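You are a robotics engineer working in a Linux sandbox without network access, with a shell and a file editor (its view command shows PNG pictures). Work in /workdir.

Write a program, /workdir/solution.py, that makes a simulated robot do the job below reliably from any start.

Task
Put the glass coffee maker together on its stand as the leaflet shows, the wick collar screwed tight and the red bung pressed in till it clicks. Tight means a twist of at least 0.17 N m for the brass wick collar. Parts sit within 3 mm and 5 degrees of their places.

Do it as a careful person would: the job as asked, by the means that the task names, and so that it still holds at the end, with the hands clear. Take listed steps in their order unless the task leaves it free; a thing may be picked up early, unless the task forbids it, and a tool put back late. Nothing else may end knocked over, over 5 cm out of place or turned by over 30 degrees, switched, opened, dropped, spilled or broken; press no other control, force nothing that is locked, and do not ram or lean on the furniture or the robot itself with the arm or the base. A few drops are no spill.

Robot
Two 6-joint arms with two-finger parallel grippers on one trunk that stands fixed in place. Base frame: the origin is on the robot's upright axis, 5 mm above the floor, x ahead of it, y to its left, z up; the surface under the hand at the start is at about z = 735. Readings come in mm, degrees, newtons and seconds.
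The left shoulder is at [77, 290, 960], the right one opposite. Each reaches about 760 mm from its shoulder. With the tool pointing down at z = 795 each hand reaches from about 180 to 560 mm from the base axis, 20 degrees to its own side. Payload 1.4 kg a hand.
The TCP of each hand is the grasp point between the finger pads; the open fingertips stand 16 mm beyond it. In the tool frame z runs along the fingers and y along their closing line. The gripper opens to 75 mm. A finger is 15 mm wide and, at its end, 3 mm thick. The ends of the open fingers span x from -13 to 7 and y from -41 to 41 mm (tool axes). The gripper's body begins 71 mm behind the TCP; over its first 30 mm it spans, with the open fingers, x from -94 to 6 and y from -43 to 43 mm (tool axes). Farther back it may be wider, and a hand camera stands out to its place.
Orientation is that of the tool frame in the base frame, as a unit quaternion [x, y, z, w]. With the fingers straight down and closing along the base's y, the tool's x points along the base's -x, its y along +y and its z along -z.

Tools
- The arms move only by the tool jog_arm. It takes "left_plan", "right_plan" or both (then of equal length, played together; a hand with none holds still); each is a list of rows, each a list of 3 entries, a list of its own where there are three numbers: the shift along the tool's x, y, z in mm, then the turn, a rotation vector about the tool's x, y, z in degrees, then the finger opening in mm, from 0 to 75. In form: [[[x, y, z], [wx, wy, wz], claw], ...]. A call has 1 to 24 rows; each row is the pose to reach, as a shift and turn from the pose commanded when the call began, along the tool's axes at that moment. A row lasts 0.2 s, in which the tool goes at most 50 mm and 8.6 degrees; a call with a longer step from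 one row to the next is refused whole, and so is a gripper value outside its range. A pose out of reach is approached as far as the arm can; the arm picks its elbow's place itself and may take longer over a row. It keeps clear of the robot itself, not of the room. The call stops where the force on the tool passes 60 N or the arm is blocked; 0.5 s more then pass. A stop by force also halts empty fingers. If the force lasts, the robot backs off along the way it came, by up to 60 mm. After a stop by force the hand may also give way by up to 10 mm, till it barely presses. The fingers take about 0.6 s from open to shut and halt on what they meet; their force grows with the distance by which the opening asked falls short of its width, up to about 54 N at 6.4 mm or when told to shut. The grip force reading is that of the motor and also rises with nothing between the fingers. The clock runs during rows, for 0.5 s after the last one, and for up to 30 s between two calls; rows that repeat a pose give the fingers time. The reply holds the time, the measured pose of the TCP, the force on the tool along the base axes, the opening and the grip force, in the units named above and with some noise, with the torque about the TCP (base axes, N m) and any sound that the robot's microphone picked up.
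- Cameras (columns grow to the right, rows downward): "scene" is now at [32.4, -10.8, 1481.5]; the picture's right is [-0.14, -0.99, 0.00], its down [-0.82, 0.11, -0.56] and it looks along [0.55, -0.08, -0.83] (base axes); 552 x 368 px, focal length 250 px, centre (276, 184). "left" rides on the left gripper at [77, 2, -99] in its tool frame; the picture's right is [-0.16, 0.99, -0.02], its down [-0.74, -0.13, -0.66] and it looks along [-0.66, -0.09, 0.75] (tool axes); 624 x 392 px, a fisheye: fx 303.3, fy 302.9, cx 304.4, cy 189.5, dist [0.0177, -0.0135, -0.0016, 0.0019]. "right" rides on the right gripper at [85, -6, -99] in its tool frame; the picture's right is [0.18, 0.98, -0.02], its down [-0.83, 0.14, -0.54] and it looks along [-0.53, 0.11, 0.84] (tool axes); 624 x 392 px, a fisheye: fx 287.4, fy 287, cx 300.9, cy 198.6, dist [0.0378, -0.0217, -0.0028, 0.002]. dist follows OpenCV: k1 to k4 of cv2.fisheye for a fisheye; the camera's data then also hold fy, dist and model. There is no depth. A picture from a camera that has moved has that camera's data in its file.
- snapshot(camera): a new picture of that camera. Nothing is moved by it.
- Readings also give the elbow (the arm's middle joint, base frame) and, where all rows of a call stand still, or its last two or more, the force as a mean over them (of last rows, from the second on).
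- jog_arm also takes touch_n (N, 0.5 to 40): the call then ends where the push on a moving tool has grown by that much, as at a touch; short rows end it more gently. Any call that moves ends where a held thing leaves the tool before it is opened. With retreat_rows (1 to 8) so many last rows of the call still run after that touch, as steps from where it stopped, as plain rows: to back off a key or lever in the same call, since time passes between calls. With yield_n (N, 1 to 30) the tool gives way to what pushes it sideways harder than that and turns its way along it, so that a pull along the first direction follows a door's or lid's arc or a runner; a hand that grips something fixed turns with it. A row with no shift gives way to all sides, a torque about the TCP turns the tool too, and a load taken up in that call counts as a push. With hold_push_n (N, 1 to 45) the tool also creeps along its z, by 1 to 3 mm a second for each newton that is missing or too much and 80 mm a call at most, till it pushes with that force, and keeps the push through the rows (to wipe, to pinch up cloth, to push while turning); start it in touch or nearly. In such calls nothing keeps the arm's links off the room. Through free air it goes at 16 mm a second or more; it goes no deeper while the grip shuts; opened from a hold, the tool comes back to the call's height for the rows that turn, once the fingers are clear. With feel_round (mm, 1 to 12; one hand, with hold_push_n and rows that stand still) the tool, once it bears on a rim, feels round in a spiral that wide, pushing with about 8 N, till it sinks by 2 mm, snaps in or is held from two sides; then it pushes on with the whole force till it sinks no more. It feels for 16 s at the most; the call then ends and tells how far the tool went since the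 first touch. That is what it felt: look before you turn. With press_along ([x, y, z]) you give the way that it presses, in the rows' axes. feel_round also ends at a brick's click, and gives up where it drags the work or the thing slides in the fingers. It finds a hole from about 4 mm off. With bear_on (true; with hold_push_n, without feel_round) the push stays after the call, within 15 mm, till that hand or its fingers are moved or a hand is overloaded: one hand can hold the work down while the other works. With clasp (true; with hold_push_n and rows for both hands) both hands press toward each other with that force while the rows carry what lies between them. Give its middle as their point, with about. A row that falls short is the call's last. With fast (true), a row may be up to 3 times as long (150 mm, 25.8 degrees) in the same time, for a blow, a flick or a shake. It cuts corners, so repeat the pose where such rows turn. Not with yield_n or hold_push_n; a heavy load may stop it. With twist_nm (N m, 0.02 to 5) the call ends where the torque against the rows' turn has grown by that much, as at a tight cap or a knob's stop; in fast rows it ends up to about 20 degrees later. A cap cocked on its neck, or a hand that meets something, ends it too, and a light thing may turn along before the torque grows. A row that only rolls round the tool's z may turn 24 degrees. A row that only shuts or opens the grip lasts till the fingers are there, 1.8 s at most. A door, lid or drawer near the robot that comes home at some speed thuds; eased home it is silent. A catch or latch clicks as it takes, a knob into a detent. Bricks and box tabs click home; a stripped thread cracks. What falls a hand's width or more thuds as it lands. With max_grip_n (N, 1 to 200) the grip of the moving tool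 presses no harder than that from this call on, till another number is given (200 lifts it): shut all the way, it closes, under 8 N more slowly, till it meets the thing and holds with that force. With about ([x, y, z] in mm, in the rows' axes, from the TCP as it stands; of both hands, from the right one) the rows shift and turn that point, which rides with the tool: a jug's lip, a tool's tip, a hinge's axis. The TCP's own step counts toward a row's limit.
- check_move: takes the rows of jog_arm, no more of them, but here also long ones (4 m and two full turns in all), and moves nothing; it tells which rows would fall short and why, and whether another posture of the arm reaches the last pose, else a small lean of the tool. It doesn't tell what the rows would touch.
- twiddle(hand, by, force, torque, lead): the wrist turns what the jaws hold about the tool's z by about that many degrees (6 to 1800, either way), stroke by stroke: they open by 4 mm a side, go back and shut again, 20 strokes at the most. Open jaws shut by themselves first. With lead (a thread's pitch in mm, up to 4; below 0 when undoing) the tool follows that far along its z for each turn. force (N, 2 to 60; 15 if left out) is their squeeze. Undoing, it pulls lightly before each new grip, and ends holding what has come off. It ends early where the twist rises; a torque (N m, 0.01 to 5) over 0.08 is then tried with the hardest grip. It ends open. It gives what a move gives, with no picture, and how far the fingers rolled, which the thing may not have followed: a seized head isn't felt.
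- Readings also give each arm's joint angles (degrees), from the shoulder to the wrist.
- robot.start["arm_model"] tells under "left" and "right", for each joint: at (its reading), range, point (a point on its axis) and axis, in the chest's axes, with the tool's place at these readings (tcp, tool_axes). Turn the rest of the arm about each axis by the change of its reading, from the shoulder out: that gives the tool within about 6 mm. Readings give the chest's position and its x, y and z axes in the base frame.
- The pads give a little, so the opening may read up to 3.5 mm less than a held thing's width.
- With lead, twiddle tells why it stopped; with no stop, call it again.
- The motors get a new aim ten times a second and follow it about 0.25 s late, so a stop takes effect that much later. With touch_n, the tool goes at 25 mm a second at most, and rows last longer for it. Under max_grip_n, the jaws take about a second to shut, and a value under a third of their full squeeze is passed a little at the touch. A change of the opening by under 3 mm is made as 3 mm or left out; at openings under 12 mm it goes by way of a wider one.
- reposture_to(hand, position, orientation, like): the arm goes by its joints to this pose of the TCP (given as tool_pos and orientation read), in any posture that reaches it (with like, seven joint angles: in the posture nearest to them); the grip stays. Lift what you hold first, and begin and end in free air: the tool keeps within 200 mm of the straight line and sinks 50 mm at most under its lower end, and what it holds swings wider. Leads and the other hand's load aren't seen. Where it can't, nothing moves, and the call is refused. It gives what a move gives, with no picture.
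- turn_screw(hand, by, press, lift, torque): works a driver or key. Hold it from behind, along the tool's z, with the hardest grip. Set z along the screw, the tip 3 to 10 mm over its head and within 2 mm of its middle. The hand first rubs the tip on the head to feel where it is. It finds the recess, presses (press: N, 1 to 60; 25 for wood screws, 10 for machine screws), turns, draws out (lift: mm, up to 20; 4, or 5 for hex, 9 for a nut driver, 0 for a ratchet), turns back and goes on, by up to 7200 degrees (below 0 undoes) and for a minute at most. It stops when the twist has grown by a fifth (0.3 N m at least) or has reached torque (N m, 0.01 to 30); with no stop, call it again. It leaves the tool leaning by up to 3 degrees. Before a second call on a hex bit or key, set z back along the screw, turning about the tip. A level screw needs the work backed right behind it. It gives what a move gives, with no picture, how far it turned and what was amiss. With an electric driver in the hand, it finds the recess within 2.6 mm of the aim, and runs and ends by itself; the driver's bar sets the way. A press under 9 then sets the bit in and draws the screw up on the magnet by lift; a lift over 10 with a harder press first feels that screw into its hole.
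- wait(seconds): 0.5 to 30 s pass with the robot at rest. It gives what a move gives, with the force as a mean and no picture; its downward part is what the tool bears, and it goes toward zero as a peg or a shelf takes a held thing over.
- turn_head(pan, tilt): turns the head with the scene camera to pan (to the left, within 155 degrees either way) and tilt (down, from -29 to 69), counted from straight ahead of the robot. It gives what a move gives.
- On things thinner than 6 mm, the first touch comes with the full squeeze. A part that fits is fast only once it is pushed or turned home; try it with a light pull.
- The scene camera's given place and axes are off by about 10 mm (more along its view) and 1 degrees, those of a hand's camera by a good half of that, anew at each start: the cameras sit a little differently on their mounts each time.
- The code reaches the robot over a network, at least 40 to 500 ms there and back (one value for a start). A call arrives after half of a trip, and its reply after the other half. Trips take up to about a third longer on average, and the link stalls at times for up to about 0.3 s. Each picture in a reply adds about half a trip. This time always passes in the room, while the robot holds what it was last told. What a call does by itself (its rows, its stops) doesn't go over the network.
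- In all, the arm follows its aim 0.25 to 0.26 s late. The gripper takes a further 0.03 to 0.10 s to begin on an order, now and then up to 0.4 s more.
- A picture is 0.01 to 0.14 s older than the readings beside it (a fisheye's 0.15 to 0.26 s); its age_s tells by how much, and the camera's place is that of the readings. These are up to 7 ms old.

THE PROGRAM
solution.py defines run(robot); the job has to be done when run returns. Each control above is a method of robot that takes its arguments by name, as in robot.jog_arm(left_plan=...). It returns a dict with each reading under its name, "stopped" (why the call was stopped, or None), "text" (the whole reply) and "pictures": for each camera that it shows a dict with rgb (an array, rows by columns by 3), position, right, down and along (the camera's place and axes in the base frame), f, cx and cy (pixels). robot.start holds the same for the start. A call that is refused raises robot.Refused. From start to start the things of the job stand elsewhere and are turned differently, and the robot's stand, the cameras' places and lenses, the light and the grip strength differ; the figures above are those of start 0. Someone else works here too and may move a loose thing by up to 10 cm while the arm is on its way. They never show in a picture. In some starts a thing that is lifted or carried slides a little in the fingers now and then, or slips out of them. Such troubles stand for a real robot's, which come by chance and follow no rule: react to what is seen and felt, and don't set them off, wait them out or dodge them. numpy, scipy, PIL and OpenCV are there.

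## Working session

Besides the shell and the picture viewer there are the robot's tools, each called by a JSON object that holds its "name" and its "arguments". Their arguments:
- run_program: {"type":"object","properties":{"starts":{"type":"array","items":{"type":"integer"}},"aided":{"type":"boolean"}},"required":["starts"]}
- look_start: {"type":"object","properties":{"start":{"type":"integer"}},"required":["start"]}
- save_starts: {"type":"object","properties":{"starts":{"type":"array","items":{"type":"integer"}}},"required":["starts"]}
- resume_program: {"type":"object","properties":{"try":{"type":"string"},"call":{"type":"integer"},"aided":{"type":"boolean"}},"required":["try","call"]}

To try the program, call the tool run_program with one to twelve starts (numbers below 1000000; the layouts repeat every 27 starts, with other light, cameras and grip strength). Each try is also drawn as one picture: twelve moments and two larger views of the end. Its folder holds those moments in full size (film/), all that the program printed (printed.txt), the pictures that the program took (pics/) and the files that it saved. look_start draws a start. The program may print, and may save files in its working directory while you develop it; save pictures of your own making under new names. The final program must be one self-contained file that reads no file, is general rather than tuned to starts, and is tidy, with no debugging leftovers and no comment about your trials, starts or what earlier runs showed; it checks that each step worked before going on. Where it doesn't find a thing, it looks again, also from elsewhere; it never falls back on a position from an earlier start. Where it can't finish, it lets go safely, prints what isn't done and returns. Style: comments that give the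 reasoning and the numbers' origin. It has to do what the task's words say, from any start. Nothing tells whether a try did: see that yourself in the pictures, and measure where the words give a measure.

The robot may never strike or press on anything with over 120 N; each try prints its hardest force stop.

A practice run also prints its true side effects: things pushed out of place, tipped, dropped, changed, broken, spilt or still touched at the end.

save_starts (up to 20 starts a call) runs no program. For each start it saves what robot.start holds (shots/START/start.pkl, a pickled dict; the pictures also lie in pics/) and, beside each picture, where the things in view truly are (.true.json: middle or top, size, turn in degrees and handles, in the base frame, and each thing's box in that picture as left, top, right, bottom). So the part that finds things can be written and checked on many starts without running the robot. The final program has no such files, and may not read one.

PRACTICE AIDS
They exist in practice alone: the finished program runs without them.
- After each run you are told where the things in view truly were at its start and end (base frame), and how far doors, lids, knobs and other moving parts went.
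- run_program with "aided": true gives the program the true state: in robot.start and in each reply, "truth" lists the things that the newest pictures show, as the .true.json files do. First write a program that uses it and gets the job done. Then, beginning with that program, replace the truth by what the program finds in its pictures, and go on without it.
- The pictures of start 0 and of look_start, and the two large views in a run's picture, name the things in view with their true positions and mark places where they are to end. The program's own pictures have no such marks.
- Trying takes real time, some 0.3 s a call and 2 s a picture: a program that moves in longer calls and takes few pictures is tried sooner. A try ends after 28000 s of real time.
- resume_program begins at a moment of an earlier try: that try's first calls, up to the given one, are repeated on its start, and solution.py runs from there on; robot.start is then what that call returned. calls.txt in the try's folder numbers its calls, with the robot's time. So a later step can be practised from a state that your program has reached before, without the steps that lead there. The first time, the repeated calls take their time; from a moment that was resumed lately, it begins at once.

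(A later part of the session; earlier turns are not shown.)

```bash
cd /workdir && wc -l src/*.py && cat src/85_handle.py
```

```text
    12 src/05_head.py
   142 src/10_geometry.py
   105 src/20_arm.py
   140 src/25_view.py
   135 src/30_calib.py
    79 src/40_shapes.py
   101 src/45_parts.py
   112 src/50_fit.py
    80 src/55_search.py
    82 src/60_world.py
   332 src/70_rig.py
   413 src/80_sight.py
   471 src/85_handle.py
   436 src/90_job.py
    11 src/95_run.py
  2651 total


# ----------------------------------------------------------------- handling

# How each part is held: the height above its foot and the depth along the tool's z at which the
# pads meet it, its width there, the opening for the approach, the squeeze (N; glass and rubber get little),
# the lift that frees it, and the hand's pitches, best first. Steep hands don't reach high or far;
# flat ones, beyond 50 degrees, have their camera on the table when they take a low part.
Hold = namedtuple("Hold", "height depth width opening squeeze lift pitches")
HOLDS = {
    "collar": Hold(11.0, 8, 30.0, 52, 200, 35, (0, 15, 30, 42)),
    "burner": Hold(14.0, 8, 52.0, 75, 30, 35, (25, 12, 38, 0, 46)),
    "lamp": Hold(40.0, 8, 30.0, 46, 200, 35, (50, 56, 40, 25, 0)),
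    "globe": Hold(107.0, 2, 42.4, 68, 30, 35, (50, 40, 58, 66, 74)),
    "bung": Hold(23.5, 8, 43.0, 66, 9, 35, (36, 44, 26, 50, 15)),
    "funnel": Hold(146.0, 4, 72.0, 75, 25, 118, (70, 78, 86, 62)),    # low, to miss the wider rim
    "rod": Hold(91.0, 8, 13.2, 30, 25, 48, (44, 50, 56, 62, 68)),
    "lid": Hold(27.0, 8, 22.0, 46, 25, 35, (44, 50, 36, 25)),
}
# Where each part goes: onto which other, the height of its foot in that one's frame when home,
# how much higher it is when its tip is level with the mouth, and the height above which the other's
# edges belong to that mouth; all of these follow from the shapes. Then the push (N) that beds it
# down, and by how many degrees it leans on arrival, because a flatter hand reaches higher.
Seat = namedtuple("Seat", "host height entry mouth push lean")
SEATS = {
    "collar": Seat("burner", 35.0, 3.0, 20.0, 4, 0),
    "lamp": Seat("stand", Stand.PLATE_TOP, 0.0, 12.0, 0, 0),
    "globe": Seat("stand", 75.5, 8.5, 12.0, 2, 0),
    "bung": Seat("globe", 110.5, 14.5, 92.0, 7, 0),
    "funnel": Seat("bung", -73.3, 100.0, 14.0, 3, 0),
    "rod": Seat("funnel", 86.5, 105.5, 140.0, 0, 22),
    "lid": Seat("funnel", 185.4, 6.6, 140.0, 0, 8),
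}
RACK_SEATS = {name: Seat(post, RACK_FOOT[name], SHAPES[post].height - RACK_FOOT[name], SHAPES[post].height / 2, 0, 0)
              for name, post in RACK_POSTS.items()}
HOVER = 20.0    # how far above the mouth a part arrives
LEDGE = 24.5    # how far above its place the rod is when its tip is level with the top of the funnel's stem
Plan = namedtuple("Plan", "score hand pitch")


def hosts(name):
    """The parts that bear this one when it is home, from the top down."""
    return (SEATS[name].host, *hosts(SEATS[name].host)) if name in SEATS else ()


def neighbours(name, seat):
    """The parts that this one comes near in a seat."""
    return (seat.host, *hosts(seat.host)) + ("rod",) * (name == "lid")


def hold_for(name, pitch):
    """The lamp's collar can only be had from above; from other sides it is taken by its body."""
    return HOLDS["burner" if name == "lamp" and not -12 < pitch < 66 else name]


def nominal_grip(name, pitch):
    """The part's pose in the tool frame when it is taken as intended."""
    hold, R = hold_for(name, pitch), hand_axes(0, pitch)
    # Fingers that come from below reach up past that spot, so theirs lies lower.
    return inverse(pose((hold.height - 9 * max(R[2, 2], 0)) * UP - hold.depth * R[:, 2], R))


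@lru_cache(maxsize=None)
def can_hold(name, pitch):
    """Whether the fingers, at this pitch, meet no wider part of the thing first."""
    fingers = gripper_points(round(hold_for(name, pitch).width))
    return SHAPES[name].distance(apply(inverse(nominal_grip(name, pitch)), fingers)).min() > -1.5


def backed(T, distance):
    return shifted(T, -distance * T[:3, 2])


class Berth(namedtuple("Berth", "position rise lean touching hands pitches tilt heading",
                       defaults=(0, 0, (), HANDS, None, 0, None))):
    """A place for a part's foot; how high above it the part must be able to come, and its lean there;
    the things that it and the fingers may come near; and the hands and pitches that will do. A part
    that lies has a tilt, and a heading toward which its top points unless that is left to the hand."""

    def tool(self, grip, yaw, height=0.0):
        """The tool's pose, at that yaw, that has the held part so high above the place."""
        side = np.copysign(1, grip_pitch(grip))    # a tilted part is always held from its upper side
        yaw = yaw if self.heading is None else self.heading + 180 * (side < 0)
        tilt = side * self.tilt - self.lean * max(height, 0) / max(self.rise, 1)
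        R = turn([0, 0, yaw]) @ turn([0, tilt, 0]) @ turn([0, 0, -hand_yaw(inverse(grip))])
        return pose(self.position + height * UP, R) @ inverse(grip)

    def opening(self, hold):
        """A part that has fallen may lie close to something, so the fingers come with just 4 mm to spare a side."""
        return hold.opening if self.heading is None else min(hold.opening, hold.width + 8)

    def offsets(self):
        """The hand's yaws that are worth trying, from the arm's own direction. A part is laid down
        across that direction, since only sideways does the wrist lean far enough both ways to right it."""
        if self.heading is not None:
            return [0]
        return [90, -90] if TOPPLING < self.tilt < 180 else sorted(range(-90, 91, 15), key=abs)


def flat_berth(position, **options):
    """For leaving a part on something flat: it comes in along the fingers, to just above it."""
    return Berth(position + 6 * UP, **options)


class Handler:
    """Taking parts, putting them down and fitting them together."""

    def __init__(self, rig, sight):
        self.rig, self.sight, self.world = rig, sight, rig.world
        self.missed = []    # the tool's poses in which the part in question could not be had

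    # ---- planning

    def stance(self, hand, name, grip, berth, later=False):
        """Score and yaw of the best heading for a hand to have a part at a berth, or (-inf, None).

        For later, it doesn't count what the hand holds and where the other arm is now.
        """
        rig, opening, best = self.rig, berth.opening(hold_for(name, grip_pitch(grip))), (-np.inf, None)
        radial = bearing(berth.position - rig.models[hand].base)
        touching = ("table", name, *berth.touching, *HANDS * later)
        for offset in berth.offsets():
            T = berth.tool(grip, radial + offset)
            postures = [rig.solve(hand, T)]
            for other in (berth.tool(grip, radial + offset, berth.rise), backed(T, 60)):
                postures.append(None if postures[-1] is None else rig.solve(hand, other, postures[0]))
            if postures[-1] is None:
                continue
            room = min(rig.clearance(hand, joints, opening, touching, bare=later) for joints in postures)
            score = min(room, 20) + min(*map(rig.models[hand].slack, postures), 14) - abs(offset) / 15
            score -= 12 * sum(apart(T, missed)[0] < 8 and apart(T, missed)[1] < 3 for missed in self.missed)
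            if room > 3 and score > best[0]:
                best = (score, radial + offset)
            if best[0] > 33 - abs(offset) / 15:
                break
        return best

    def has_seat(self, name):
        """Whether this is a part that is let down into another, and that one stands ready."""
        return name not in ("burner", "lamp") and SEATS[name].host in self.world.places

    def on_host(self, name, T):
        return self.has_seat(name) and np.linalg.norm(T[:3, 3] - self.home(name)) < 30

    def source(self, name, T=None):
        """The berth from which a part is taken. If it leans a little, the spot where the pads meet it counts."""
        T, hold = self.world.places[name] if T is None else T, HOLDS[name]
        touching = neighbours(name, SEATS[name]) if self.on_host(name, T) else ()
        if TOPPLING < lean(T) < 165:
            return Berth(T[:3, 3], 35, touching=touching, tilt=lean(T), heading=bearing(T[:3, 2]))
        foot = apply(T, hold.height * UP) - np.copysign(hold.height, T[2, 2]) * UP
        return Berth(foot, hold.lift, touching=touching, tilt=180 * (T[2, 2] < 0))

    def plan(self, name, source, goal):
        """The best hand and pitch with which to carry a part from one berth to another, or None."""
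        plans = [Plan(-np.inf, "", 0)]
        for hand, (rank, pitch) in product(goal.hands, enumerate(goal.pitches or HOLDS[name].pitches)):
            if can_hold(name, pitch) and all(plan.score < 34 - 1.5 * rank for plan in plans):
                grip = nominal_grip(name, pitch)
                score = self.stance(hand, name, grip, source, later=True)[0]
                score = min(score, self.stance(hand, name, grip, goal, later=True)[0]) if score > -np.inf else score
                plans.append(Plan(score - 1.5 * rank, hand, pitch))
        return max(plans) if max(plans).score > -np.inf else None

    def free_spots(self, name, around):
        """Places on the table with room for a part, the nearest to a point first."""
        world, radius = self.world, SHAPES[name].radius
        inland = PLOT * ndimage.distance_transform_edt(world.top) > radius + 15
        spots = PLOTS[::5, ::5][inland[::5, ::5]] + world.table * UP
        spots = spots[(np.abs(spots - [420, 0, 0])[:, :2] <= [120, 340]).all(1)]    # where a steep hand reaches
        room = np.array([world.clearance(spot[None] + 10 * UP, ignore=("table", name)) for spot in spots]) - radius
        cost = np.linalg.norm((spots - around)[:, :2], axis=1) - 3 * np.minimum(room, 55)
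        return [spots[n] for n in np.argsort(cost) if room[n] > 22]

    def free_berths(self, name, around):
        """Berths on the table for a part, from upright to upside down."""
        spots = self.free_spots(name, np.array([380, np.clip(around[1], -250, 250), 0]))[:48:4]
        for tilt in sorted({*RESTS[name], max(RESTS[name][0], TOPPLING - 8)}):
            yield from (flat_berth(np.r_[spot[:2], resting(name, spot, tilt)[2, 3]], tilt=tilt) for spot in spots)

    def stopover(self, name, goal, reaches):
        """A free berth that passes a test and from which some hand can take the part on to the goal."""
        for spot in self.free_spots(name, goal.position * [0.85, 0.7, 1])[::3] if name not in RACK_FOOT else ():
            if reaches(flat_berth(spot)) and self.plan(name, self.source(name, pose(spot)), goal):
                return flat_berth(spot)
        raise Trouble(f"no hand can bring the {name} to its place")

    # ---- taking and leaving

    def holder(self, name):
        return next((hand for hand, load in self.rig.loads.items() if load[0] == name), None)

    def close_on(self, hand, name, grip, yaw, backs=(25, 0)):
        """Bring the open fingers round a part and shut them. False if it is not there."""
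        rig, hold = self.rig, hold_for(name, grip_pitch(grip))
        # Each look is from nearer and leaves less way to go by dead reckoning.
        for back in backs:
            if not self.sight.confirm(name, [rig.look(hand)]):
                return False
            tolerance = min(1.2 + back / 10, (hold.opening - hold.width) / 3.5)
            rig.settle(hand, backed(self.source(name).tool(grip, yaw), back), tolerance)
        rig.span[hand] = rig.grip(hand, 0, max_grip_n=hold.squeeze)
        give = 12 if name == "bung" else 4.5    # the pads give by up to 3.5 mm, rubber more
        if not -give < rig.span[hand] - hold.width < 2:
            return False
        grip = inverse(rig.tool(hand)) @ self.world.places.pop(name)
        grip = spun(grip, hand_yaw(inverse(grip)))               # its y along the closing line
        grip[1, 3] -= apply(grip, hold.height * UP)[1]           # the pads have centred it
        rig.loads[hand] = name, grip
        self.world.loose.discard(name)
        return True

    def pick(self, name, plan):
        """Take a part and lift it, unless it or a neighbour turns out to be elsewhere."""
        rig, hold, hand = self.rig, hold_for(name, plan.pitch), plan.hand
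        self.sight.rest(OTHER[hand])
        grip, source = nominal_grip(name, plan.pitch), self.source(name)
        yaw = self.stance(hand, name, grip, source)[1]
        if yaw is None:
            return
        self.missed.append(source.tool(grip, yaw))
        rig.travel(hand, rig.solve(hand, backed(source.tool(grip, yaw), 60), rig.solve(hand, source.tool(grip, yaw))))
        rig.grip(hand, source.opening(hold))
        if not self.sight.review(hand, source.tool(grip, yaw)[:3, 3], but=name):
            return
        if not self.close_on(hand, name, grip, yaw):
            rig.grip(hand, source.opening(hold))
            rig.move(hand, backed(source.tool(grip, yaw), 60), pace=8)
            self.sight.check(name, hand)
            return
        self.missed.clear()
        rig.lift(hand, shifted(rig.tool(hand), source.rise * UP))
        self.sight.measure_grip(hand)

    def release(self, hand):
        """Let go and back out along the fingers."""
        rig, name = self.rig, self.rig.loads[hand][0]
        rig.relax(hand)
        self.world.places[name] = rig.held(hand)
        del rig.loads[hand]
        rig.grip(hand, np.clip(rig.span[hand] + 16, HOLDS[name].opening, OPEN))
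        rig.move(hand, backed(rig.tool(hand), 60), pace=8)

    def bring(self, hand, berth):
        """Carry the held part to where it comes in to a berth; returns the hand's yaw there.

        Before a seat it stops short for a look, since a part that has slid down would strike the seat.
        """
        rig = self.rig
        self.sight.rest(OTHER[hand])
        for short in (60, 0) if berth.rise else (0,):
            name, grip = rig.loads[hand]
            yaw = self.stance(hand, name, grip, berth)[1]
            if yaw is None:
                raise Trouble(f"no room to put the {name} down")
            target = backed(berth.tool(grip, yaw, berth.rise), short if berth.rise else 55)
            joints = rig.solve(hand, target, rig.solve(hand, berth.tool(grip, yaw)))
            if not short or joints is not None and rig.clearance(hand, joints) > 12:
                rig.travel(hand, joints)
                self.sight.measure_grip(hand)
        return yaw

    def set_down(self, hand, berth, yaw):
        rig, (name, grip) = self.rig, self.rig.loads[hand]
        rig.settle(hand, berth.tool(grip, yaw))
        # The arm is soft: an aim 2.5 mm too low presses with less than a newton.
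        rig.move(hand, berth.tool(grip, yaw, -8.5), pace=2.5, free=False)
        self.release(hand)
        if berth.tilt < TOPPLING:
            foot = self.world.table if berth.tilt else berth.position[2] - 6
            self.world.places[name] = pose([*self.world.places[name][:2, 3], foot])

    def put(self, hand, berth):
        """Leave the held part on the table, unless something has been moved near the berth."""
        name = self.rig.loads[hand][0]
        yaw = self.bring(hand, berth)
        if self.sight.review(hand, berth.position):
            self.set_down(hand, berth, yaw)
            self.world.loose.add(name)
            if berth.tilt or not self.sight.confirm(name, [self.rig.look(hand)]):
                self.sight.check(name, hand)

    def put_back(self, hand):
        """Return the held part to the rack."""
        name = self.rig.loads[hand][0]
        self.insert(hand, RACK_SEATS[name])
        self.release(hand)
        self.world.places[name] = pose(self.home(name, RACK_SEATS[name]))

    def turn_over(self, name):
        """Stand a fallen part up, or else lay it down so that the next go can."""
        source = self.source(name)
        for berth in self.free_berths(name, source.position):
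            elsewhere = np.linalg.norm(berth.position - source.position) > 50
            if (-10 if elsewhere else 10) < source.tilt - berth.tilt < 115:
                # At best the hand leans as far one way to take it as the other way to leave it.
                pitches = [side * ((source.tilt + berth.tilt) / 2 + more)
                           for more in sorted(range(-48, 49, 8), key=abs) for side in (1, -1)]
                plan = self.plan(name, source, berth._replace(pitches=pitches))
                if plan:
                    self.pick(name, plan)
                    return self.put(plan.hand, berth) if self.holder(name) else None
        raise Trouble(f"no hand can stand the {name} up again")

    def fetch(self, name, goal):
        """Get a part into a hand that can take it to the goal, by way of a stopover if none can at once."""
        for _ in range(10):
            hand = self.holder(name)
            if hand:
                self.sight.rest(OTHER[hand])
                grip = self.rig.loads[hand][1]

                def reaches(berth):
                    return self.stance(hand, name, grip, berth)[1] is not None

                suits = not goal.pitches or np.abs(np.subtract(goal.pitches, grip_pitch(grip))).min() < 7
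                # A part that has slid so far that the lift did not free it needs a new grip.
                stuck = name in RACK_SEATS and self.has_entered(hand, RACK_SEATS[name])
                if hand in goal.hands and suits and not stuck and reaches(goal):
                    return hand
                if name in RACK_SEATS:
                    self.put_back(hand)
                else:
                    self.put(hand, self.stopover(name, goal, reaches))
                continue
            self.sight.step_back()
            source = self.source(name)
            plan = self.plan(name, source, goal)
            if plan:
                self.pick(name, plan)
            elif source.tilt:
                self.turn_over(name)
            else:
                stopover = self.stopover(name, goal, lambda berth: self.plan(name, source, berth))
                self.pick(name, self.plan(name, source, stopover))
        raise Trouble(f"cannot get hold of the {name}")

    # ---- fitting

    def home(self, name, seat=None):
        """Where the part's foot is in a seat: its own, if none is given."""
        seat = seat or SEATS[name]
        return apply(self.world.places[seat.host], seat.mouth * UP) + (seat.height - seat.mouth) * UP

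    def seat_berth(self, name, seat=None, **options):
        seat = seat or SEATS[name]
        return Berth(self.home(name, seat), seat.entry + HOVER, seat.lean, neighbours(name, seat), **options)

    def height_over(self, hand, berth):
        return (self.rig.held(hand)[:3, 3] - berth.position)[2]

    def has_entered(self, hand, seat):
        """Whether the held part's stem is down in the seat."""
        tip = self.rig.held(hand)[:3, 3] - self.home(self.rig.loads[hand][0], seat)
        return seat.entry > 20 and np.hypot(*tip[:2]) < 12 and tip[2] < seat.entry - 4

    def gauge(self, hand, seat, views, spread):
        """Fit the held part against its seat, in the other hand's views and a new one of its own."""
        rig, name = self.rig, self.rig.loads[hand][0]
        sway = 1.0 if SHAPES[name].height > 50 else 0.5
        return self.sight.relate(name, rig.held(hand), [spread, spread, spread / 2, sway, sway, 0], seat,
                                 views + [rig.look(hand)], HOLDS[name].height / 2 * UP)

    def line_up(self, hand, seat, yaw):
        """Hold the part just over the mouth."""
        rig, name = self.rig, self.rig.loads[hand][0]
        berth, spread = self.seat_berth(name, seat), 3.0
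        mouth = berth.position + seat.entry * UP
        views = self.sight.watch(OTHER[hand], [mouth, mouth + 25 * UP], through=berth.touching)
        for attempt in range(4):
            fit = self.gauge(hand, seat, views, spread)
            if not is_good(fit):
                raise Trouble(f"cannot see the {name} over the {seat.host}")
            grip = inverse(rig.tool(hand)) @ fit.T
            rig.loads[hand] = name, grip
            if attempt and np.linalg.norm((fit.T[:3, 3] - berth.position)[:2]) < 1.3:
                return
            rig.settle(hand, berth.tool(grip, yaw, seat.entry + 5), 0.8, grip[:3, 3])
            views, spread = [rig.look(OTHER[hand])], 1.0

    def enter(self, hand, seat, yaw):
        """Get the held part's tip into the mouth. What lands on the rim instead holds the soft arm up."""
        rig, name = self.rig, self.rig.loads[hand][0]
        berth, has_stem = self.seat_berth(name, seat), name in RACK_SEATS
        inside = max(seat.entry - (14 if has_stem else 7), -1)    # a stem must also pass 6 mm of countersink
        rig.settle(hand, berth.tool(rig.loads[hand][1], yaw, seat.entry + 10), 2.5)
        for attempt in range(4):
            self.line_up(hand, seat, yaw)
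            # A stem that is held up swings away from the hand, so it is on the far side that it catches.
            nearer = -0.6 * attempt * has_stem * heading(yaw)
            rig.ease(hand, shifted(berth.tool(rig.loads[hand][1], yaw, inside), nearer), rows=10 + 5 * has_stem)
            is_in = self.height_over(hand, berth) < inside + 4
            # The lid has 3 mm of play, and what the parts under it are off comes on top of that.
            if is_in and name == "lid":
                fit = self.gauge(hand, seat, [rig.look(OTHER[hand])], 1.5)
                is_in = np.linalg.norm((fit.T[:3, 3] - berth.position)[:2]) < 1.1 + 0.3 * attempt
            if is_in:
                return
            rig.move(hand, shifted(rig.tool(hand), 8 * UP), pace=3)
        raise Trouble(f"the {name} does not find the way into the {seat.host}")

    def insert(self, hand, seat):
        """Bring the held part to a seat and lower it in."""
        rig, berth = self.rig, self.seat_berth(self.rig.loads[hand][0], seat)
        if self.has_entered(hand, seat):
            return self.lower(hand, seat, hand_yaw(rig.tool(hand)))
        yaw = self.bring(hand, berth)
        if not self.sight.review(hand, berth.position):
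            raise Trouble("something was moved")
        load = rig.loads[hand]
        try:
            self.enter(hand, seat, yaw)
            self.sight.rest(OTHER[hand])
            self.lower(hand, seat, yaw)
        except Trouble:
            # Lining up books the arm's own error at this posture to the grip, where it must not stay.
            if hand in rig.loads:
                rig.loads[hand] = load
            raise

    def lower(self, hand, seat, yaw):
        """Let the part that has entered a seat down all the way."""
        rig, (name, grip) = self.rig, self.rig.loads[hand]
        berth, fingers = self.seat_berth(name, seat), gripper_points(round(HOLDS[name].opening))
        lowest = 0
        if seat is SEATS["rod"]:    # the fingers must stay off the funnel's rim, so the rod slides the last bit alone
            lowest = next((height for height in range(15, 30)
                           if self.world.clearance(apply(berth.tool(grip, yaw, height), fingers)) > 2.5), 30)
        halts = [height for height in (seat.entry - 30, seat.entry - 60)
                 if lowest < height < self.height_over(hand, berth)]
        for height in (*halts, lowest):
            if seat is SEATS["rod"] and height < LEDGE < self.height_over(hand, berth):
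                self.find_stem(hand, berth, yaw, height)
            else:
                rig.move(hand, berth.tool(grip, yaw, height), pace=3.5, free=False)
            if height == 0 and seat.push:
                self.bear(hand, berth.tool(grip, yaw), seat.push, apply(grip, HOLDS[name].height * UP))
            # On the way, the joints' friction alone can hold the part up by 7 mm.
            if self.height_over(hand, berth) > height + (10 if height in halts else 6):
                rig.lift(hand, berth.tool(grip, yaw, berth.rise))
                raise Trouble(f"the {name} sticks in the {seat.host}")

    def find_stem(self, hand, berth, yaw, inside):
        """The funnel's stem opens in a flat ledge. A rod's tip that lands on that is tried a little to each side."""
        rig, grip = self.rig, self.rig.loads[hand][1]
        for aside in np.array([(0, 0, 0), (2.5, 0, 0), (-2.5, 0, 0), (0, 2.5, 0), (0, -2.5, 0), (0, 0, 0)]):
            rig.settle(hand, shifted(berth.tool(grip, yaw, LEDGE + 7), aside), 0.8, grip[:3, 3])
            rig.ease(hand, shifted(berth.tool(grip, yaw, inside), aside), rows=10)
            if self.height_over(hand, berth) < inside + 3.5:
                return

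    def bear(self, hand, T, push, point):
        """Push down for a moment."""
        for force in (*np.linspace(0, push, int(push / 4) + 2)[1:], 0):
            self.rig.follow(hand, [T], 8, -force * UP, point)

    def is_home(self, name, hand):
        """Whether a part that has been let go sits well within the 3 mm and 5 degrees that are allowed."""
        seat, home = SEATS[name], pose(self.home(name))
        mouth, pivot = home[:3, 3] + max(seat.entry, 10) * UP, max(seat.entry, 10) * UP
        self.world.places[name], views = home, [self.rig.look(hand)]
        for watcher in (OTHER[hand], hand, None):
            fit = self.sight.relate(name, home, [2, 2, 2.5, 2, 2, 0], seat, views, pivot)
            miss = middle(name, fit.T) - middle(name, home)
            miss[2] = max(miss[2], 0)    # it cannot be too deep
            if is_good(fit) and np.linalg.norm(miss) < 2.6 and lean(fit.T) < 4:
                return True
            if watcher:
                views += self.sight.watch(watcher, [mouth], through=(name, *hosts(name)))
        self.world.places[name] = fit.T
        return False
```

```bash
cd /workdir && cat src/90_job.py src/95_run.py src/05_head.py
```

```text
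# ------------------------------------------------------------------- the job

COLLAR_FOOT = 30.5     # above the burner's, when it is screwed down
STROKE = 106.0         # the wrist rolls 118 degrees either way
THREAD = 1150.0        # the collar seats after three turns
TABLE_PRESS = 22.0     # N; the table then holds the burner with 0.1 N m, twice what the thread runs with
TIGHT = 0.35           # N m; 0.17 are asked, and the reading is good to about 0.06
BUNG_PRESS = 53.0      # N; a push fit may take 42, friction costs a few, and the robot stops at 60
TRIES = 5
FINGERTIP, COLLAR_PADS = 14.2 * UP, HOLDS["collar"].depth * UP    # in the tool frame


class Job:
    """The leaflet's steps."""

    def __init__(self, robot):
        self.world = World()
        self.rig = Rig(robot, self.world)
        self.sight = Sight(self.rig)
        self.handler = Handler(self.rig, self.sight)
        self.returnable = set(RACK_SEATS)

    # ---- the wick collar

    def can_screw(self, hand, spot, spare=0):
        """Whether the hand, pointing down, can roll all the way round a burner at this spot."""
        rig, radial = self.rig, bearing(spot - self.rig.models[hand].base)
        touching = ("burner", "collar", "lamp", "table")
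        for yaw in np.linspace(-STROKE, STROKE, 9):
            joints = rig.solve(hand, Berth(spot).tool(nominal_grip("lamp", 0), radial + yaw), slack=4 + spare / 3)
            if joints is None or rig.clearance(hand, joints, HOLDS["lamp"].opening, touching) < 14 + spare:
                return False
        return 275 + spare < np.linalg.norm((spot - rig.models[hand].base)[:2]) < 425 - spare

    def workplace(self, name):
        """Have the burner stand where a hand can screw it; returns that hand."""
        handler, places = self.handler, self.world.places
        holder = handler.holder("collar")
        collar = self.rig.held(holder) if holder else places.get("collar", places.get(name))
        hands = sorted(HANDS, key=lambda hand: -SIDE[hand] * collar[1, 3])
        for _ in range(4):
            self.sight.step_back()
            stands = name in places and lean(places[name]) < 5 and places[name][2, 3] < self.world.table + 8
            if stands and self.can_screw(hands[0], places[name][:3, 3]):
                return hands[0]
            for hand in list(self.rig.loads):
                if self.rig.loads[hand][0] != name:
                    self.lay_aside(hand)
            spots = handler.free_spots(name, np.array([380, 200 * SIDE[hands[0]], 0]))
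            spot = next((spot for spot in spots if self.can_screw(hands[0], spot, spare=10)), None)
            if spot is None:
                hands.reverse()
            else:
                handler.put(handler.fetch(name, flat_berth(spot)), flat_berth(spot))
        raise Trouble("no room to screw the collar on")

    def start_collar(self):
        hand = self.workplace("burner")
        self.handler.fetch("collar", self.handler.seat_berth("collar", hands=(hand,), pitches=(0,)))
        if not self.can_screw(hand, self.world.places["burner"][:3, 3]):
            raise Trouble("something was moved into the way")
        self.handler.insert(hand, SEATS["collar"])
        self.run_down(hand, THREAD)

    def roll(self, hand, berth, grip, yaw, pace, press=0.0):
        """Roll the hand about the collar to a yaw (from the arm's own direction)."""
        rig, radial = self.rig, bearing(berth.position - self.rig.models[hand].base)
        start = wrap(hand_yaw(rig.tool(hand)) - radial)
        yaws = radial + np.linspace(start, yaw, int(abs(yaw - start) / 8) + 2)[1:]
        if not rig.follow(hand, [berth.tool(grip, yaw) for yaw in yaws], pace, -press * UP, COLLAR_PADS):
            raise Trouble("the hand was stopped while it turned the collar")
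        return start - yaw

    def run_down(self, hand, angle):
        """Turn the held collar down its thread, pressing so that the table holds the burner."""
        rig, world, handler = self.rig, self.world, self.handler
        while True:
            berth, grip = Berth(rig.held(hand)[:3, 3]), rig.loads[hand][1]
            for press in (TABLE_PRESS / 2, TABLE_PRESS):
                rig.follow(hand, [berth.tool(grip, hand_yaw(rig.tool(hand)))], 15, -press * UP, COLLAR_PADS)
            angle -= self.roll(hand, berth, grip, -STROKE, 28, TABLE_PRESS)
            self.roll(hand, berth, grip, -STROKE, 15)
            del rig.loads[hand]
            rig.grip(hand, HOLDS["lamp"].opening)
            # From here on the two count as one; the collar is at most 4.5 mm higher than that shape has it.
            world.places.pop("burner", None)
            world.loose.discard("burner")
            world.places["lamp"] = pose(np.r_[berth.position[:2], world.table])
            world.loose.add("lamp")
            berth, grip = Berth(world.places["lamp"][:3, 3] + 2 * UP), nominal_grip("lamp", 0)
            yaw = STROKE if angle > 0 else 0
            self.roll(hand, berth, grip, yaw, 36)
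            rig.adapt(hand)
            if not handler.close_on(hand, "lamp", grip, hand_yaw(rig.tool(hand)), backs=(2,)):
                raise Trouble("lost the collar while turning it")
            if angle <= 0:
                return

    def meeting(self, hand):
        """Where this hand can hold the lamp in the air by its collar while the other takes its body
        from the side: the berth, this hand's yaw, and the other's grip and yaw."""
        rig, other, best = self.rig, OTHER[hand], (-np.inf,)
        R = hand_axes(0, 90)
        side_grip = inverse(pose(11 * UP - 6 * R[:, 2], R))
        for x, y, height in product((340, 370, 400), (90, 130, 170, 210), (150, 175, 200)):
            berth = Berth(np.array([x, y * SIDE[hand], self.world.table + height]))
            across = bearing(berth.position - rig.models[other].base)
            T = berth.tool(side_grip, across)
            postures = [(other, rig.solve(other, T)), (other, rig.solve(other, backed(T, 70)))]
            postures += [(hand, rig.solve(hand, berth.tool(rig.loads[hand][1], across + yaw)))
                         for yaw in self.air_stroke(hand)]
            if all(joints is not None for _, joints in postures):
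                room, safe = (min(rig.clearance(arm, joints, touching=HANDS, wary=wary) for arm, joints in postures)
                              for wary in (False, True))
                slack = min(rig.models[arm].slack(joints) for arm, joints in postures)
                score = min(room, 30) + np.clip(safe, 0, 10) + min(slack, 12) - height / 50
                best = max(best, (score, berth, across), key=lambda option: option[0]) if room > 12 else best
        if len(best) == 1:
            raise Trouble("no room for both hands at the burner")
        return best[1], best[2], side_grip

    @staticmethod
    def air_stroke(hand):
        """First and last yaw, from that of the other hand, between which the grippers clear each other."""
        return (10, -60) if hand == "left" else (60, -10)

    def twist(self, hand):
        """The torque about the vertical on the hand, as a mean of several readings."""
        return np.mean([self.rig.call("wait", seconds=0.5)[hand + "_wrist_torque"][2] for _ in range(4)])

    def lift_lamp(self):
        """Lift the burner by its collar with a hand that points down; returns that hand."""
        rig, world, handler = self.rig, self.world, self.handler
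        hand = handler.holder("lamp")
        if hand is None or abs(grip_pitch(rig.loads[hand][1])) > 8:
            hand = self.workplace("lamp")
            handler.fetch("lamp", Berth(world.places["lamp"][:3, 3], 35, hands=(hand,), pitches=(0,)))
        self.sight.rest(OTHER[hand])
        self.sight.rise(hand, world.table + 85)
        view, held = rig.look(hand), rig.held(hand)
        lifted, left = (self.sight.fit("burner", T, [2, 2, 2, 0, 0, 0], [view])
                        for T in (held, pose([*held[:2, 3], world.table])))
        if is_good(left) and left.share > lifted.share:
            rig.loads[hand] = "collar", rig.loads[hand][1] @ pose(COLLAR_FOOT * UP)
            world.places["burner"] = left.T
            world.loose.add("burner")
            raise Trouble("the collar has not caught its thread")
        self.sight.measure_grip(hand)
        return hand

    def take_body(self, hand, side_grip, across):
        """Shut this hand on the body of the burner that hangs from the other."""
        rig, lamp = self.rig, self.rig.held(OTHER[hand])
        for back in (30, 0):
            fit = self.sight.fit("lamp", lamp, [3, 3, 3, 1, 1, 0], [rig.look(hand)])
            if not is_good(fit):
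                raise Trouble("the second hand cannot see the burner")
            lamp = fit.T
            rig.settle(hand, backed(Berth(lamp[:3, 3]).tool(side_grip, across), back), 1.5 + back / 10)
        if abs(rig.grip(hand, 0, max_grip_n=40) - HOLDS["burner"].width) > 4:
            raise Trouble("the second hand missed the burner")

    def stroke(self, hand, berth, yaw, last):
        """Turn the collar in small steps up to the last yaw. True as soon as the twist that is felt says tight."""
        rig, grip, felt = self.rig, self.rig.loads[hand][1], 0.0
        while yaw > last:
            # Against a hard stop the two wrists' springs build up 0.09 N m a degree.
            yaw -= 4 if felt < TIGHT / 2 else 1.5
            rig.follow(hand, [berth.tool(grip, yaw)], 12)
            felt = rig.reply[hand + "_wrist_torque"][2]
            if felt > TIGHT - 0.05 and (twist := self.twist(hand)) > TIGHT:
                print(f"The wick collar holds a twist of {twist:.2f} N m.")
                rig.follow(hand, [berth.tool(grip, hand_yaw(rig.tool(hand)) + 2)], 10)
                return True
        return False

    def wrench(self, hand, first, last):
        """Turn the collar stroke after stroke while the other hand holds the burner."""
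        rig, load, berth = self.rig, self.rig.loads[hand], Berth(self.rig.held(hand)[:3, 3])
        for _ in range(int(THREAD / (first - last)) + 2):
            if self.stroke(hand, berth, first, last):
                return
            del rig.loads[hand]
            try:
                rig.grip(hand, HOLDS["lamp"].opening)
                rig.move(hand, berth.tool(load[1], first), pace=30)
                rig.settle(hand, berth.tool(load[1], first), 2)
            finally:
                rig.loads[hand] = load
                rig.grip(hand, 0)
        raise Trouble("the collar does not get tight")

    def screw_collar(self):
        rig = self.rig
        if "lamp" not in self.world.places and not self.handler.holder("lamp"):
            self.start_collar()
        hand = self.lift_lamp()
        berth, across, side_grip = self.meeting(hand)
        other, grip, (first, last) = OTHER[hand], rig.loads[hand][1], across + np.array(self.air_stroke(hand))
        rig.travel(hand, rig.solve(hand, berth.tool(grip, first)))
        if not self.sight.review(hand, berth.position - 130 * UP):    # the other hand's camera hangs that low
            raise Trouble("something was moved")
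        rig.grip(other, OPEN)
        rig.travel(other, rig.solve(other, backed(berth.tool(side_grip, across), 70)))
        try:
            self.take_body(other, side_grip, across)
            self.wrench(hand, first, last)
        finally:
            rig.grip(other, OPEN)
            rig.move(other, backed(rig.tool(other), 70))

    # ---- the burner

    def guide(self, distance):
        """A point of the guide's middle line on the plate, so far before the ring's middle."""
        return apply(self.world.places["stand"], [-distance, 0, Stand.PLATE_TOP])

    def place_lamp(self):
        """Stand the lamp in the mouth of the guide: nearer than 50 mm the fingers would meet the ring."""
        rig, handler = self.rig, self.handler
        hand = handler.fetch("lamp", flat_berth(self.guide(52), pitches=(50, 56)))
        yaw = handler.bring(hand, flat_berth(self.guide(52)))
        if not (self.sight.review(hand, self.guide(52), but="stand") and self.sight.confirm("stand", [rig.look(hand)])):
            raise Trouble("something was moved")
        handler.set_down(hand, flat_berth(self.guide(52)), yaw)
        self.world.loose.discard("stand")

    def pusher(self, R, distance):
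        """The tool's pose with these axes whose shut fingertips touch a lamp so far before its place."""
        lamp, ahead = self.guide(distance), self.world.places["stand"][:3, 0]
        T = pose(lamp - 26 * ahead + 13 * UP - R @ FINGERTIP, R)
        for _ in range(3):
            T = shifted(T, SHAPES["lamp"].distance(apply(T, gripper_points(0)) - lamp).min() * ahead)
        return T

    def push_stance(self, distance):
        """The hand and axes for the push. Only a gripper turned on its side fits between table and ring."""
        rig, options = self.rig, []
        for hand, yaw, pitch, roll in product(HANDS, range(-45, 46, 15), (40, 48, 56), (-90, -70, 70, 90)):
            R = hand_axes(bearing(self.world.places["stand"][:3, 0]) + yaw, pitch) @ turn([0, 0, roll])
            first, last = self.pusher(R, distance + 8), self.pusher(R, -2)
            natural = rig.solve(hand, first @ pose(axes=turn([0, 0, -roll])), slack=-8)
            postures = [None if natural is None else rig.solve(hand, first, natural + [0, 0, 0, 0, 0, -roll])]
            for T in (last, backed(first, 50)):
                postures.append(None if postures[-1] is None else rig.solve(hand, T, postures[0]))
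            if postures[-1] is not None:
                room = min(rig.clearance(hand, joints, 0, ("lamp",)) for joints in postures)
                score = 2 * min(room, 10) + min(*map(rig.models[hand].slack, postures), 12) - abs(yaw) / 6
                options += [(score, hand, R, postures[-1])] * (room > 4)
        if not options:
            raise Trouble("no hand can push the burner in")
        return max(options, key=lambda option: option[0])[1:]

    def slide_lamp(self):
        rig, world, handler = self.rig, self.world, self.handler

        def distance():
            return -apply(inverse(world.places["stand"]), world.places["lamp"][:3, 3])[0]

        if "lamp" in world.loose or handler.holder("lamp"):
            self.place_lamp()
        self.sight.step_back()
        hand, R, posture = self.push_stance(distance())
        rig.grip(hand, 0, max_grip_n=20)
        rig.travel(hand, posture)
        if not self.sight.review(hand, self.guide(110)):
            raise Trouble("something was moved")
        view = rig.look(hand)
        if not (self.sight.confirm("stand", [view]) and self.sight.confirm("lamp", [view])):
            raise Trouble("cannot see the burner on the stand")
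        first = self.pusher(R, distance() + 8)
        rig.settle(hand, first)
        rig.move(hand, self.pusher(R, -2), pace=2.5, free=False)
        # The burner slides with about half a newton; three times that is still too little to move the stand.
        rig.follow(hand, [self.pusher(R, 0)], 2.5, 1.5 * world.places["stand"][:3, 0], FINGERTIP)
        rig.move(hand, self.pusher(R, 30), pace=6)
        rig.move(hand, backed(rig.tool(hand), 30), pace=8)
        if not handler.is_home("lamp", hand):
            raise Trouble("the burner is not under the ring")

    # ---- the glassware

    def make_way(self):
        """Bring the bung and the lid forward if the glassware on the stand would shut the hands off from them."""
        handler, places = self.handler, self.world.places
        for name in ("bung", "lid"):
            self.withdraw()
            present = dict(places)
            try:
                for part in hosts(name)[-2::-1]:
                    places[part] = pose(handler.home(part))
                goal = handler.seat_berth(name)
                if handler.plan(name, handler.source(name), goal):
                    continue
                berth = handler.stopover(name, goal, lambda berth: True)
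            finally:
                places.update(present)
            handler.put(handler.fetch(name, berth), berth)
        self.withdraw()

    def assemble(self, name):
        handler, T = self.handler, self.world.places.get(name)
        if T is not None and handler.on_host(name, T):    # an earlier try has left it there
            hand = self.sight.watcher(T[:3, 3])
            self.sight.check(name, hand)
            if handler.on_host(name, self.world.places[name]) and handler.is_home(name, hand):
                return
        hand = handler.holder(name)
        if not (hand and handler.has_entered(hand, SEATS[name])):
            hand = handler.fetch(name, handler.seat_berth(name))
        handler.insert(hand, SEATS[name])
        handler.release(hand)
        if name != "bung" and not handler.is_home(name, hand):
            raise Trouble(f"the {name} does not sit right")

    def press_bung(self):
        """Press on the bung's top with both fingertips, harder and harder, till it snaps in."""
        rig, world = self.rig, self.world
        self.sight.step_back()
        world.places["bung"] = pose(self.handler.home("bung"))
        top, tip = apply(world.places["bung"], SHAPES["bung"].height * UP), FINGERTIP + [5.5, 0, 0]
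        hand = min(HANDS, key=lambda hand: np.linalg.norm(top - rig.models[hand].base))
        # The steeper the hand, the less the push bends its soft wrist.
        steepest = (hand_axes(bearing(top - rig.models[hand].base), pitch) for pitch in range(10, 50, 3))
        R = next((R for R in steepest if rig.solve(hand, pose(top + 25 * UP - R @ tip, R)) is not None), None)
        if R is None:
            raise Trouble("the bung is out of reach")
        rig.grip(hand, 27)    # the tips then stand midway between the bung's hole and its edge
        above = pose(top + 25 * UP - R @ tip, R)
        rig.travel(hand, rig.solve(hand, above))
        for height in (9, 4):
            if not self.sight.confirm("bung", [rig.look(hand)]):
                raise Trouble("cannot see the bung in the globe's neck")
            T = pose(apply(world.places["bung"], SHAPES["bung"].height * UP) - R @ tip, R)
            rig.settle(hand, shifted(T, height * UP))
        rig.move(hand, shifted(T, -2 * UP), pace=2, free=False)
        T, model = rig.tool(hand), rig.models[hand]
        for force in np.arange(BUNG_PRESS % 4 + 4, BUNG_PRESS + 1, 4):
            # An aim that is 200 mm ahead of the tool counts as a blocked arm, except in a held push.
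            aim, options = model.chain(rig.aim[hand])[0], {}
            if apart(aim, model.chain(rig.motors[hand])[0])[0] > 150:
                options = dict(hold_push_n=float(min(force, 45)), press_along=(-aim[2, :3]).tolist())
                rig.aim_unsure[hand] = True
            if not rig.follow(hand, [T], 14, -force * UP, tip, **options) or "snap" in rig.heard:
                break
        rig.follow(hand, [T], 20)
        for share in (0.4, 1, 1):
            rig.move(hand, between(T, above, share), pace=6, free=rig.tool(hand)[2, 3] > T[2, 3] + 3)
        if "snap" not in rig.heard:
            raise Trouble("the bung has not clicked")
        print("The bung has clicked.")
        if not self.handler.is_home("bung", hand):
            raise Trouble("the bung does not sit right")

    # ---- the whole

    def lay_aside(self, hand):
        """Put the held part down safely: back into the rack, or onto a free spot of the table."""
        rig, handler, (name, grip) = self.rig, self.handler, self.rig.loads[hand]
        if name in self.returnable:
            self.returnable.remove(name)    # should this fail, the next try takes the table
            return handler.put_back(hand)
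        for berth in handler.free_berths(name, rig.held(hand)[:3, 3]):
            if handler.stance(hand, name, grip, berth)[1] is not None:
                return handler.put(hand, berth)
        raise Trouble(f"no room to put the {name} down")

    def follow_fall(self, name):
        """Expect a part that has slipped out where it would be if it fell straight down."""
        world, below = self.world, self.world.places[name][:2, 3]
        if name in RACK_SEATS and world.in_rack(name):
            world.places[name] = pose(self.handler.home(name, RACK_SEATS[name]))
        elif self.handler.has_seat(name) and np.linalg.norm(self.handler.home(name)[:2] - below) < 12:
            world.places[name] = pose(self.handler.home(name))
        else:
            spot = apply(inverse(world.places["stand"]), [[*below, world.table + 5]])
            on_plate = SHAPES["stand"].distance(spot)[0] < 0
            world.places[name] = resting(name, np.r_[below, world.table + Stand.PLATE_TOP * on_plate], RESTS[name][0])
            world.loose.add(name)

    def recover(self, trouble):
        """Get back to a state from which a step can be tried again."""
        rig = self.rig
        if isinstance(trouble, Dropped):
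            self.follow_fall(trouble.name)
        for hand in HANDS:
            if hand not in rig.loads and rig.opening[hand] == 0 and rig.width(hand) > 3:
                rig.relax(hand)
                rig.grip(hand, min(rig.width(hand) + 20, OPEN))
            if hand in rig.loads:
                self.sight.measure_grip(hand)
                name = rig.loads[hand][0]
                seats = (SEATS[name], RACK_SEATS[name]) if name in RACK_SEATS else ()
                if any(self.handler.has_entered(hand, seat) for seat in seats):
                    return    # it has slid down into the seat, and is best let down further
            rig.back_off(hand)
        if isinstance(trouble, Dropped):
            self.sight.step_back()
            self.sight.check(trouble.name)
        self.sight.refresh()

    def attempt(self, text, step):
        """Do a step, with some more tries if it goes wrong. False if it cannot be done."""
        trouble = None
        for _ in range(TRIES):
            try:
                if trouble:
                    self.recover(trouble)
                step()
                return True
            except Exception as error:    # whatever it is, the hands must not be left with glass in them
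                trouble = error
                print(f"{text}: {error}")
        return False

    def withdraw(self):
        for hand in HANDS:
            if hand in self.rig.loads:
                self.lay_aside(hand)
            if hand in self.rig.loads:
                raise Trouble("something was moved")
        self.sight.step_back()

    def steps(self):
        return [("Finding the parts", self.sight.survey),
                ("Screwing the wick collar tight", self.screw_collar),
                ("Sliding the burner under the ring", self.slide_lamp),
                ("Making way for the glassware", self.make_way),
                ("Setting the globe into the ring", lambda: self.assemble("globe")),
                ("Setting the bung into the globe", lambda: self.assemble("bung")),
                ("Pressing the bung in", self.press_bung),
                ("Putting the funnel through the bung", lambda: self.assemble("funnel")),
                ("Putting the filter rod into the funnel", lambda: self.assemble("rod")),
                ("Putting the lid on", lambda: self.assemble("lid"))]


def run(robot):
    job = Job(robot)
    steps = job.steps()
    while steps and job.attempt(*steps[0]):
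        steps.pop(0)
    undone = [text for text, _ in steps]
    if not job.attempt("Clearing the hands", job.withdraw):
        undone.append("Clearing the hands")
    print(f"Not done: {'; '.join(undone)}." if undone else "The coffee maker is put together.")
"""Puts the glass coffee maker together on its stand, in the leaflet's order.

The wick collar is screwed onto the burner, the burner is slid under the stand's ring and the globe
set into that ring; the bung is pressed into the globe till it clicks; then come the funnel, the
filter rod and the lid.

The arms' readings are off by far more than the 3 mm that the job allows, so the program first
calibrates both arms on what their cameras see from many postures. It finds each part by fitting
its shape to the edges in the pictures, measures it again in the fingers and over its seat, and
checks it once it has let go. A step that goes wrong is tried again after a new look at the table.
"""
```

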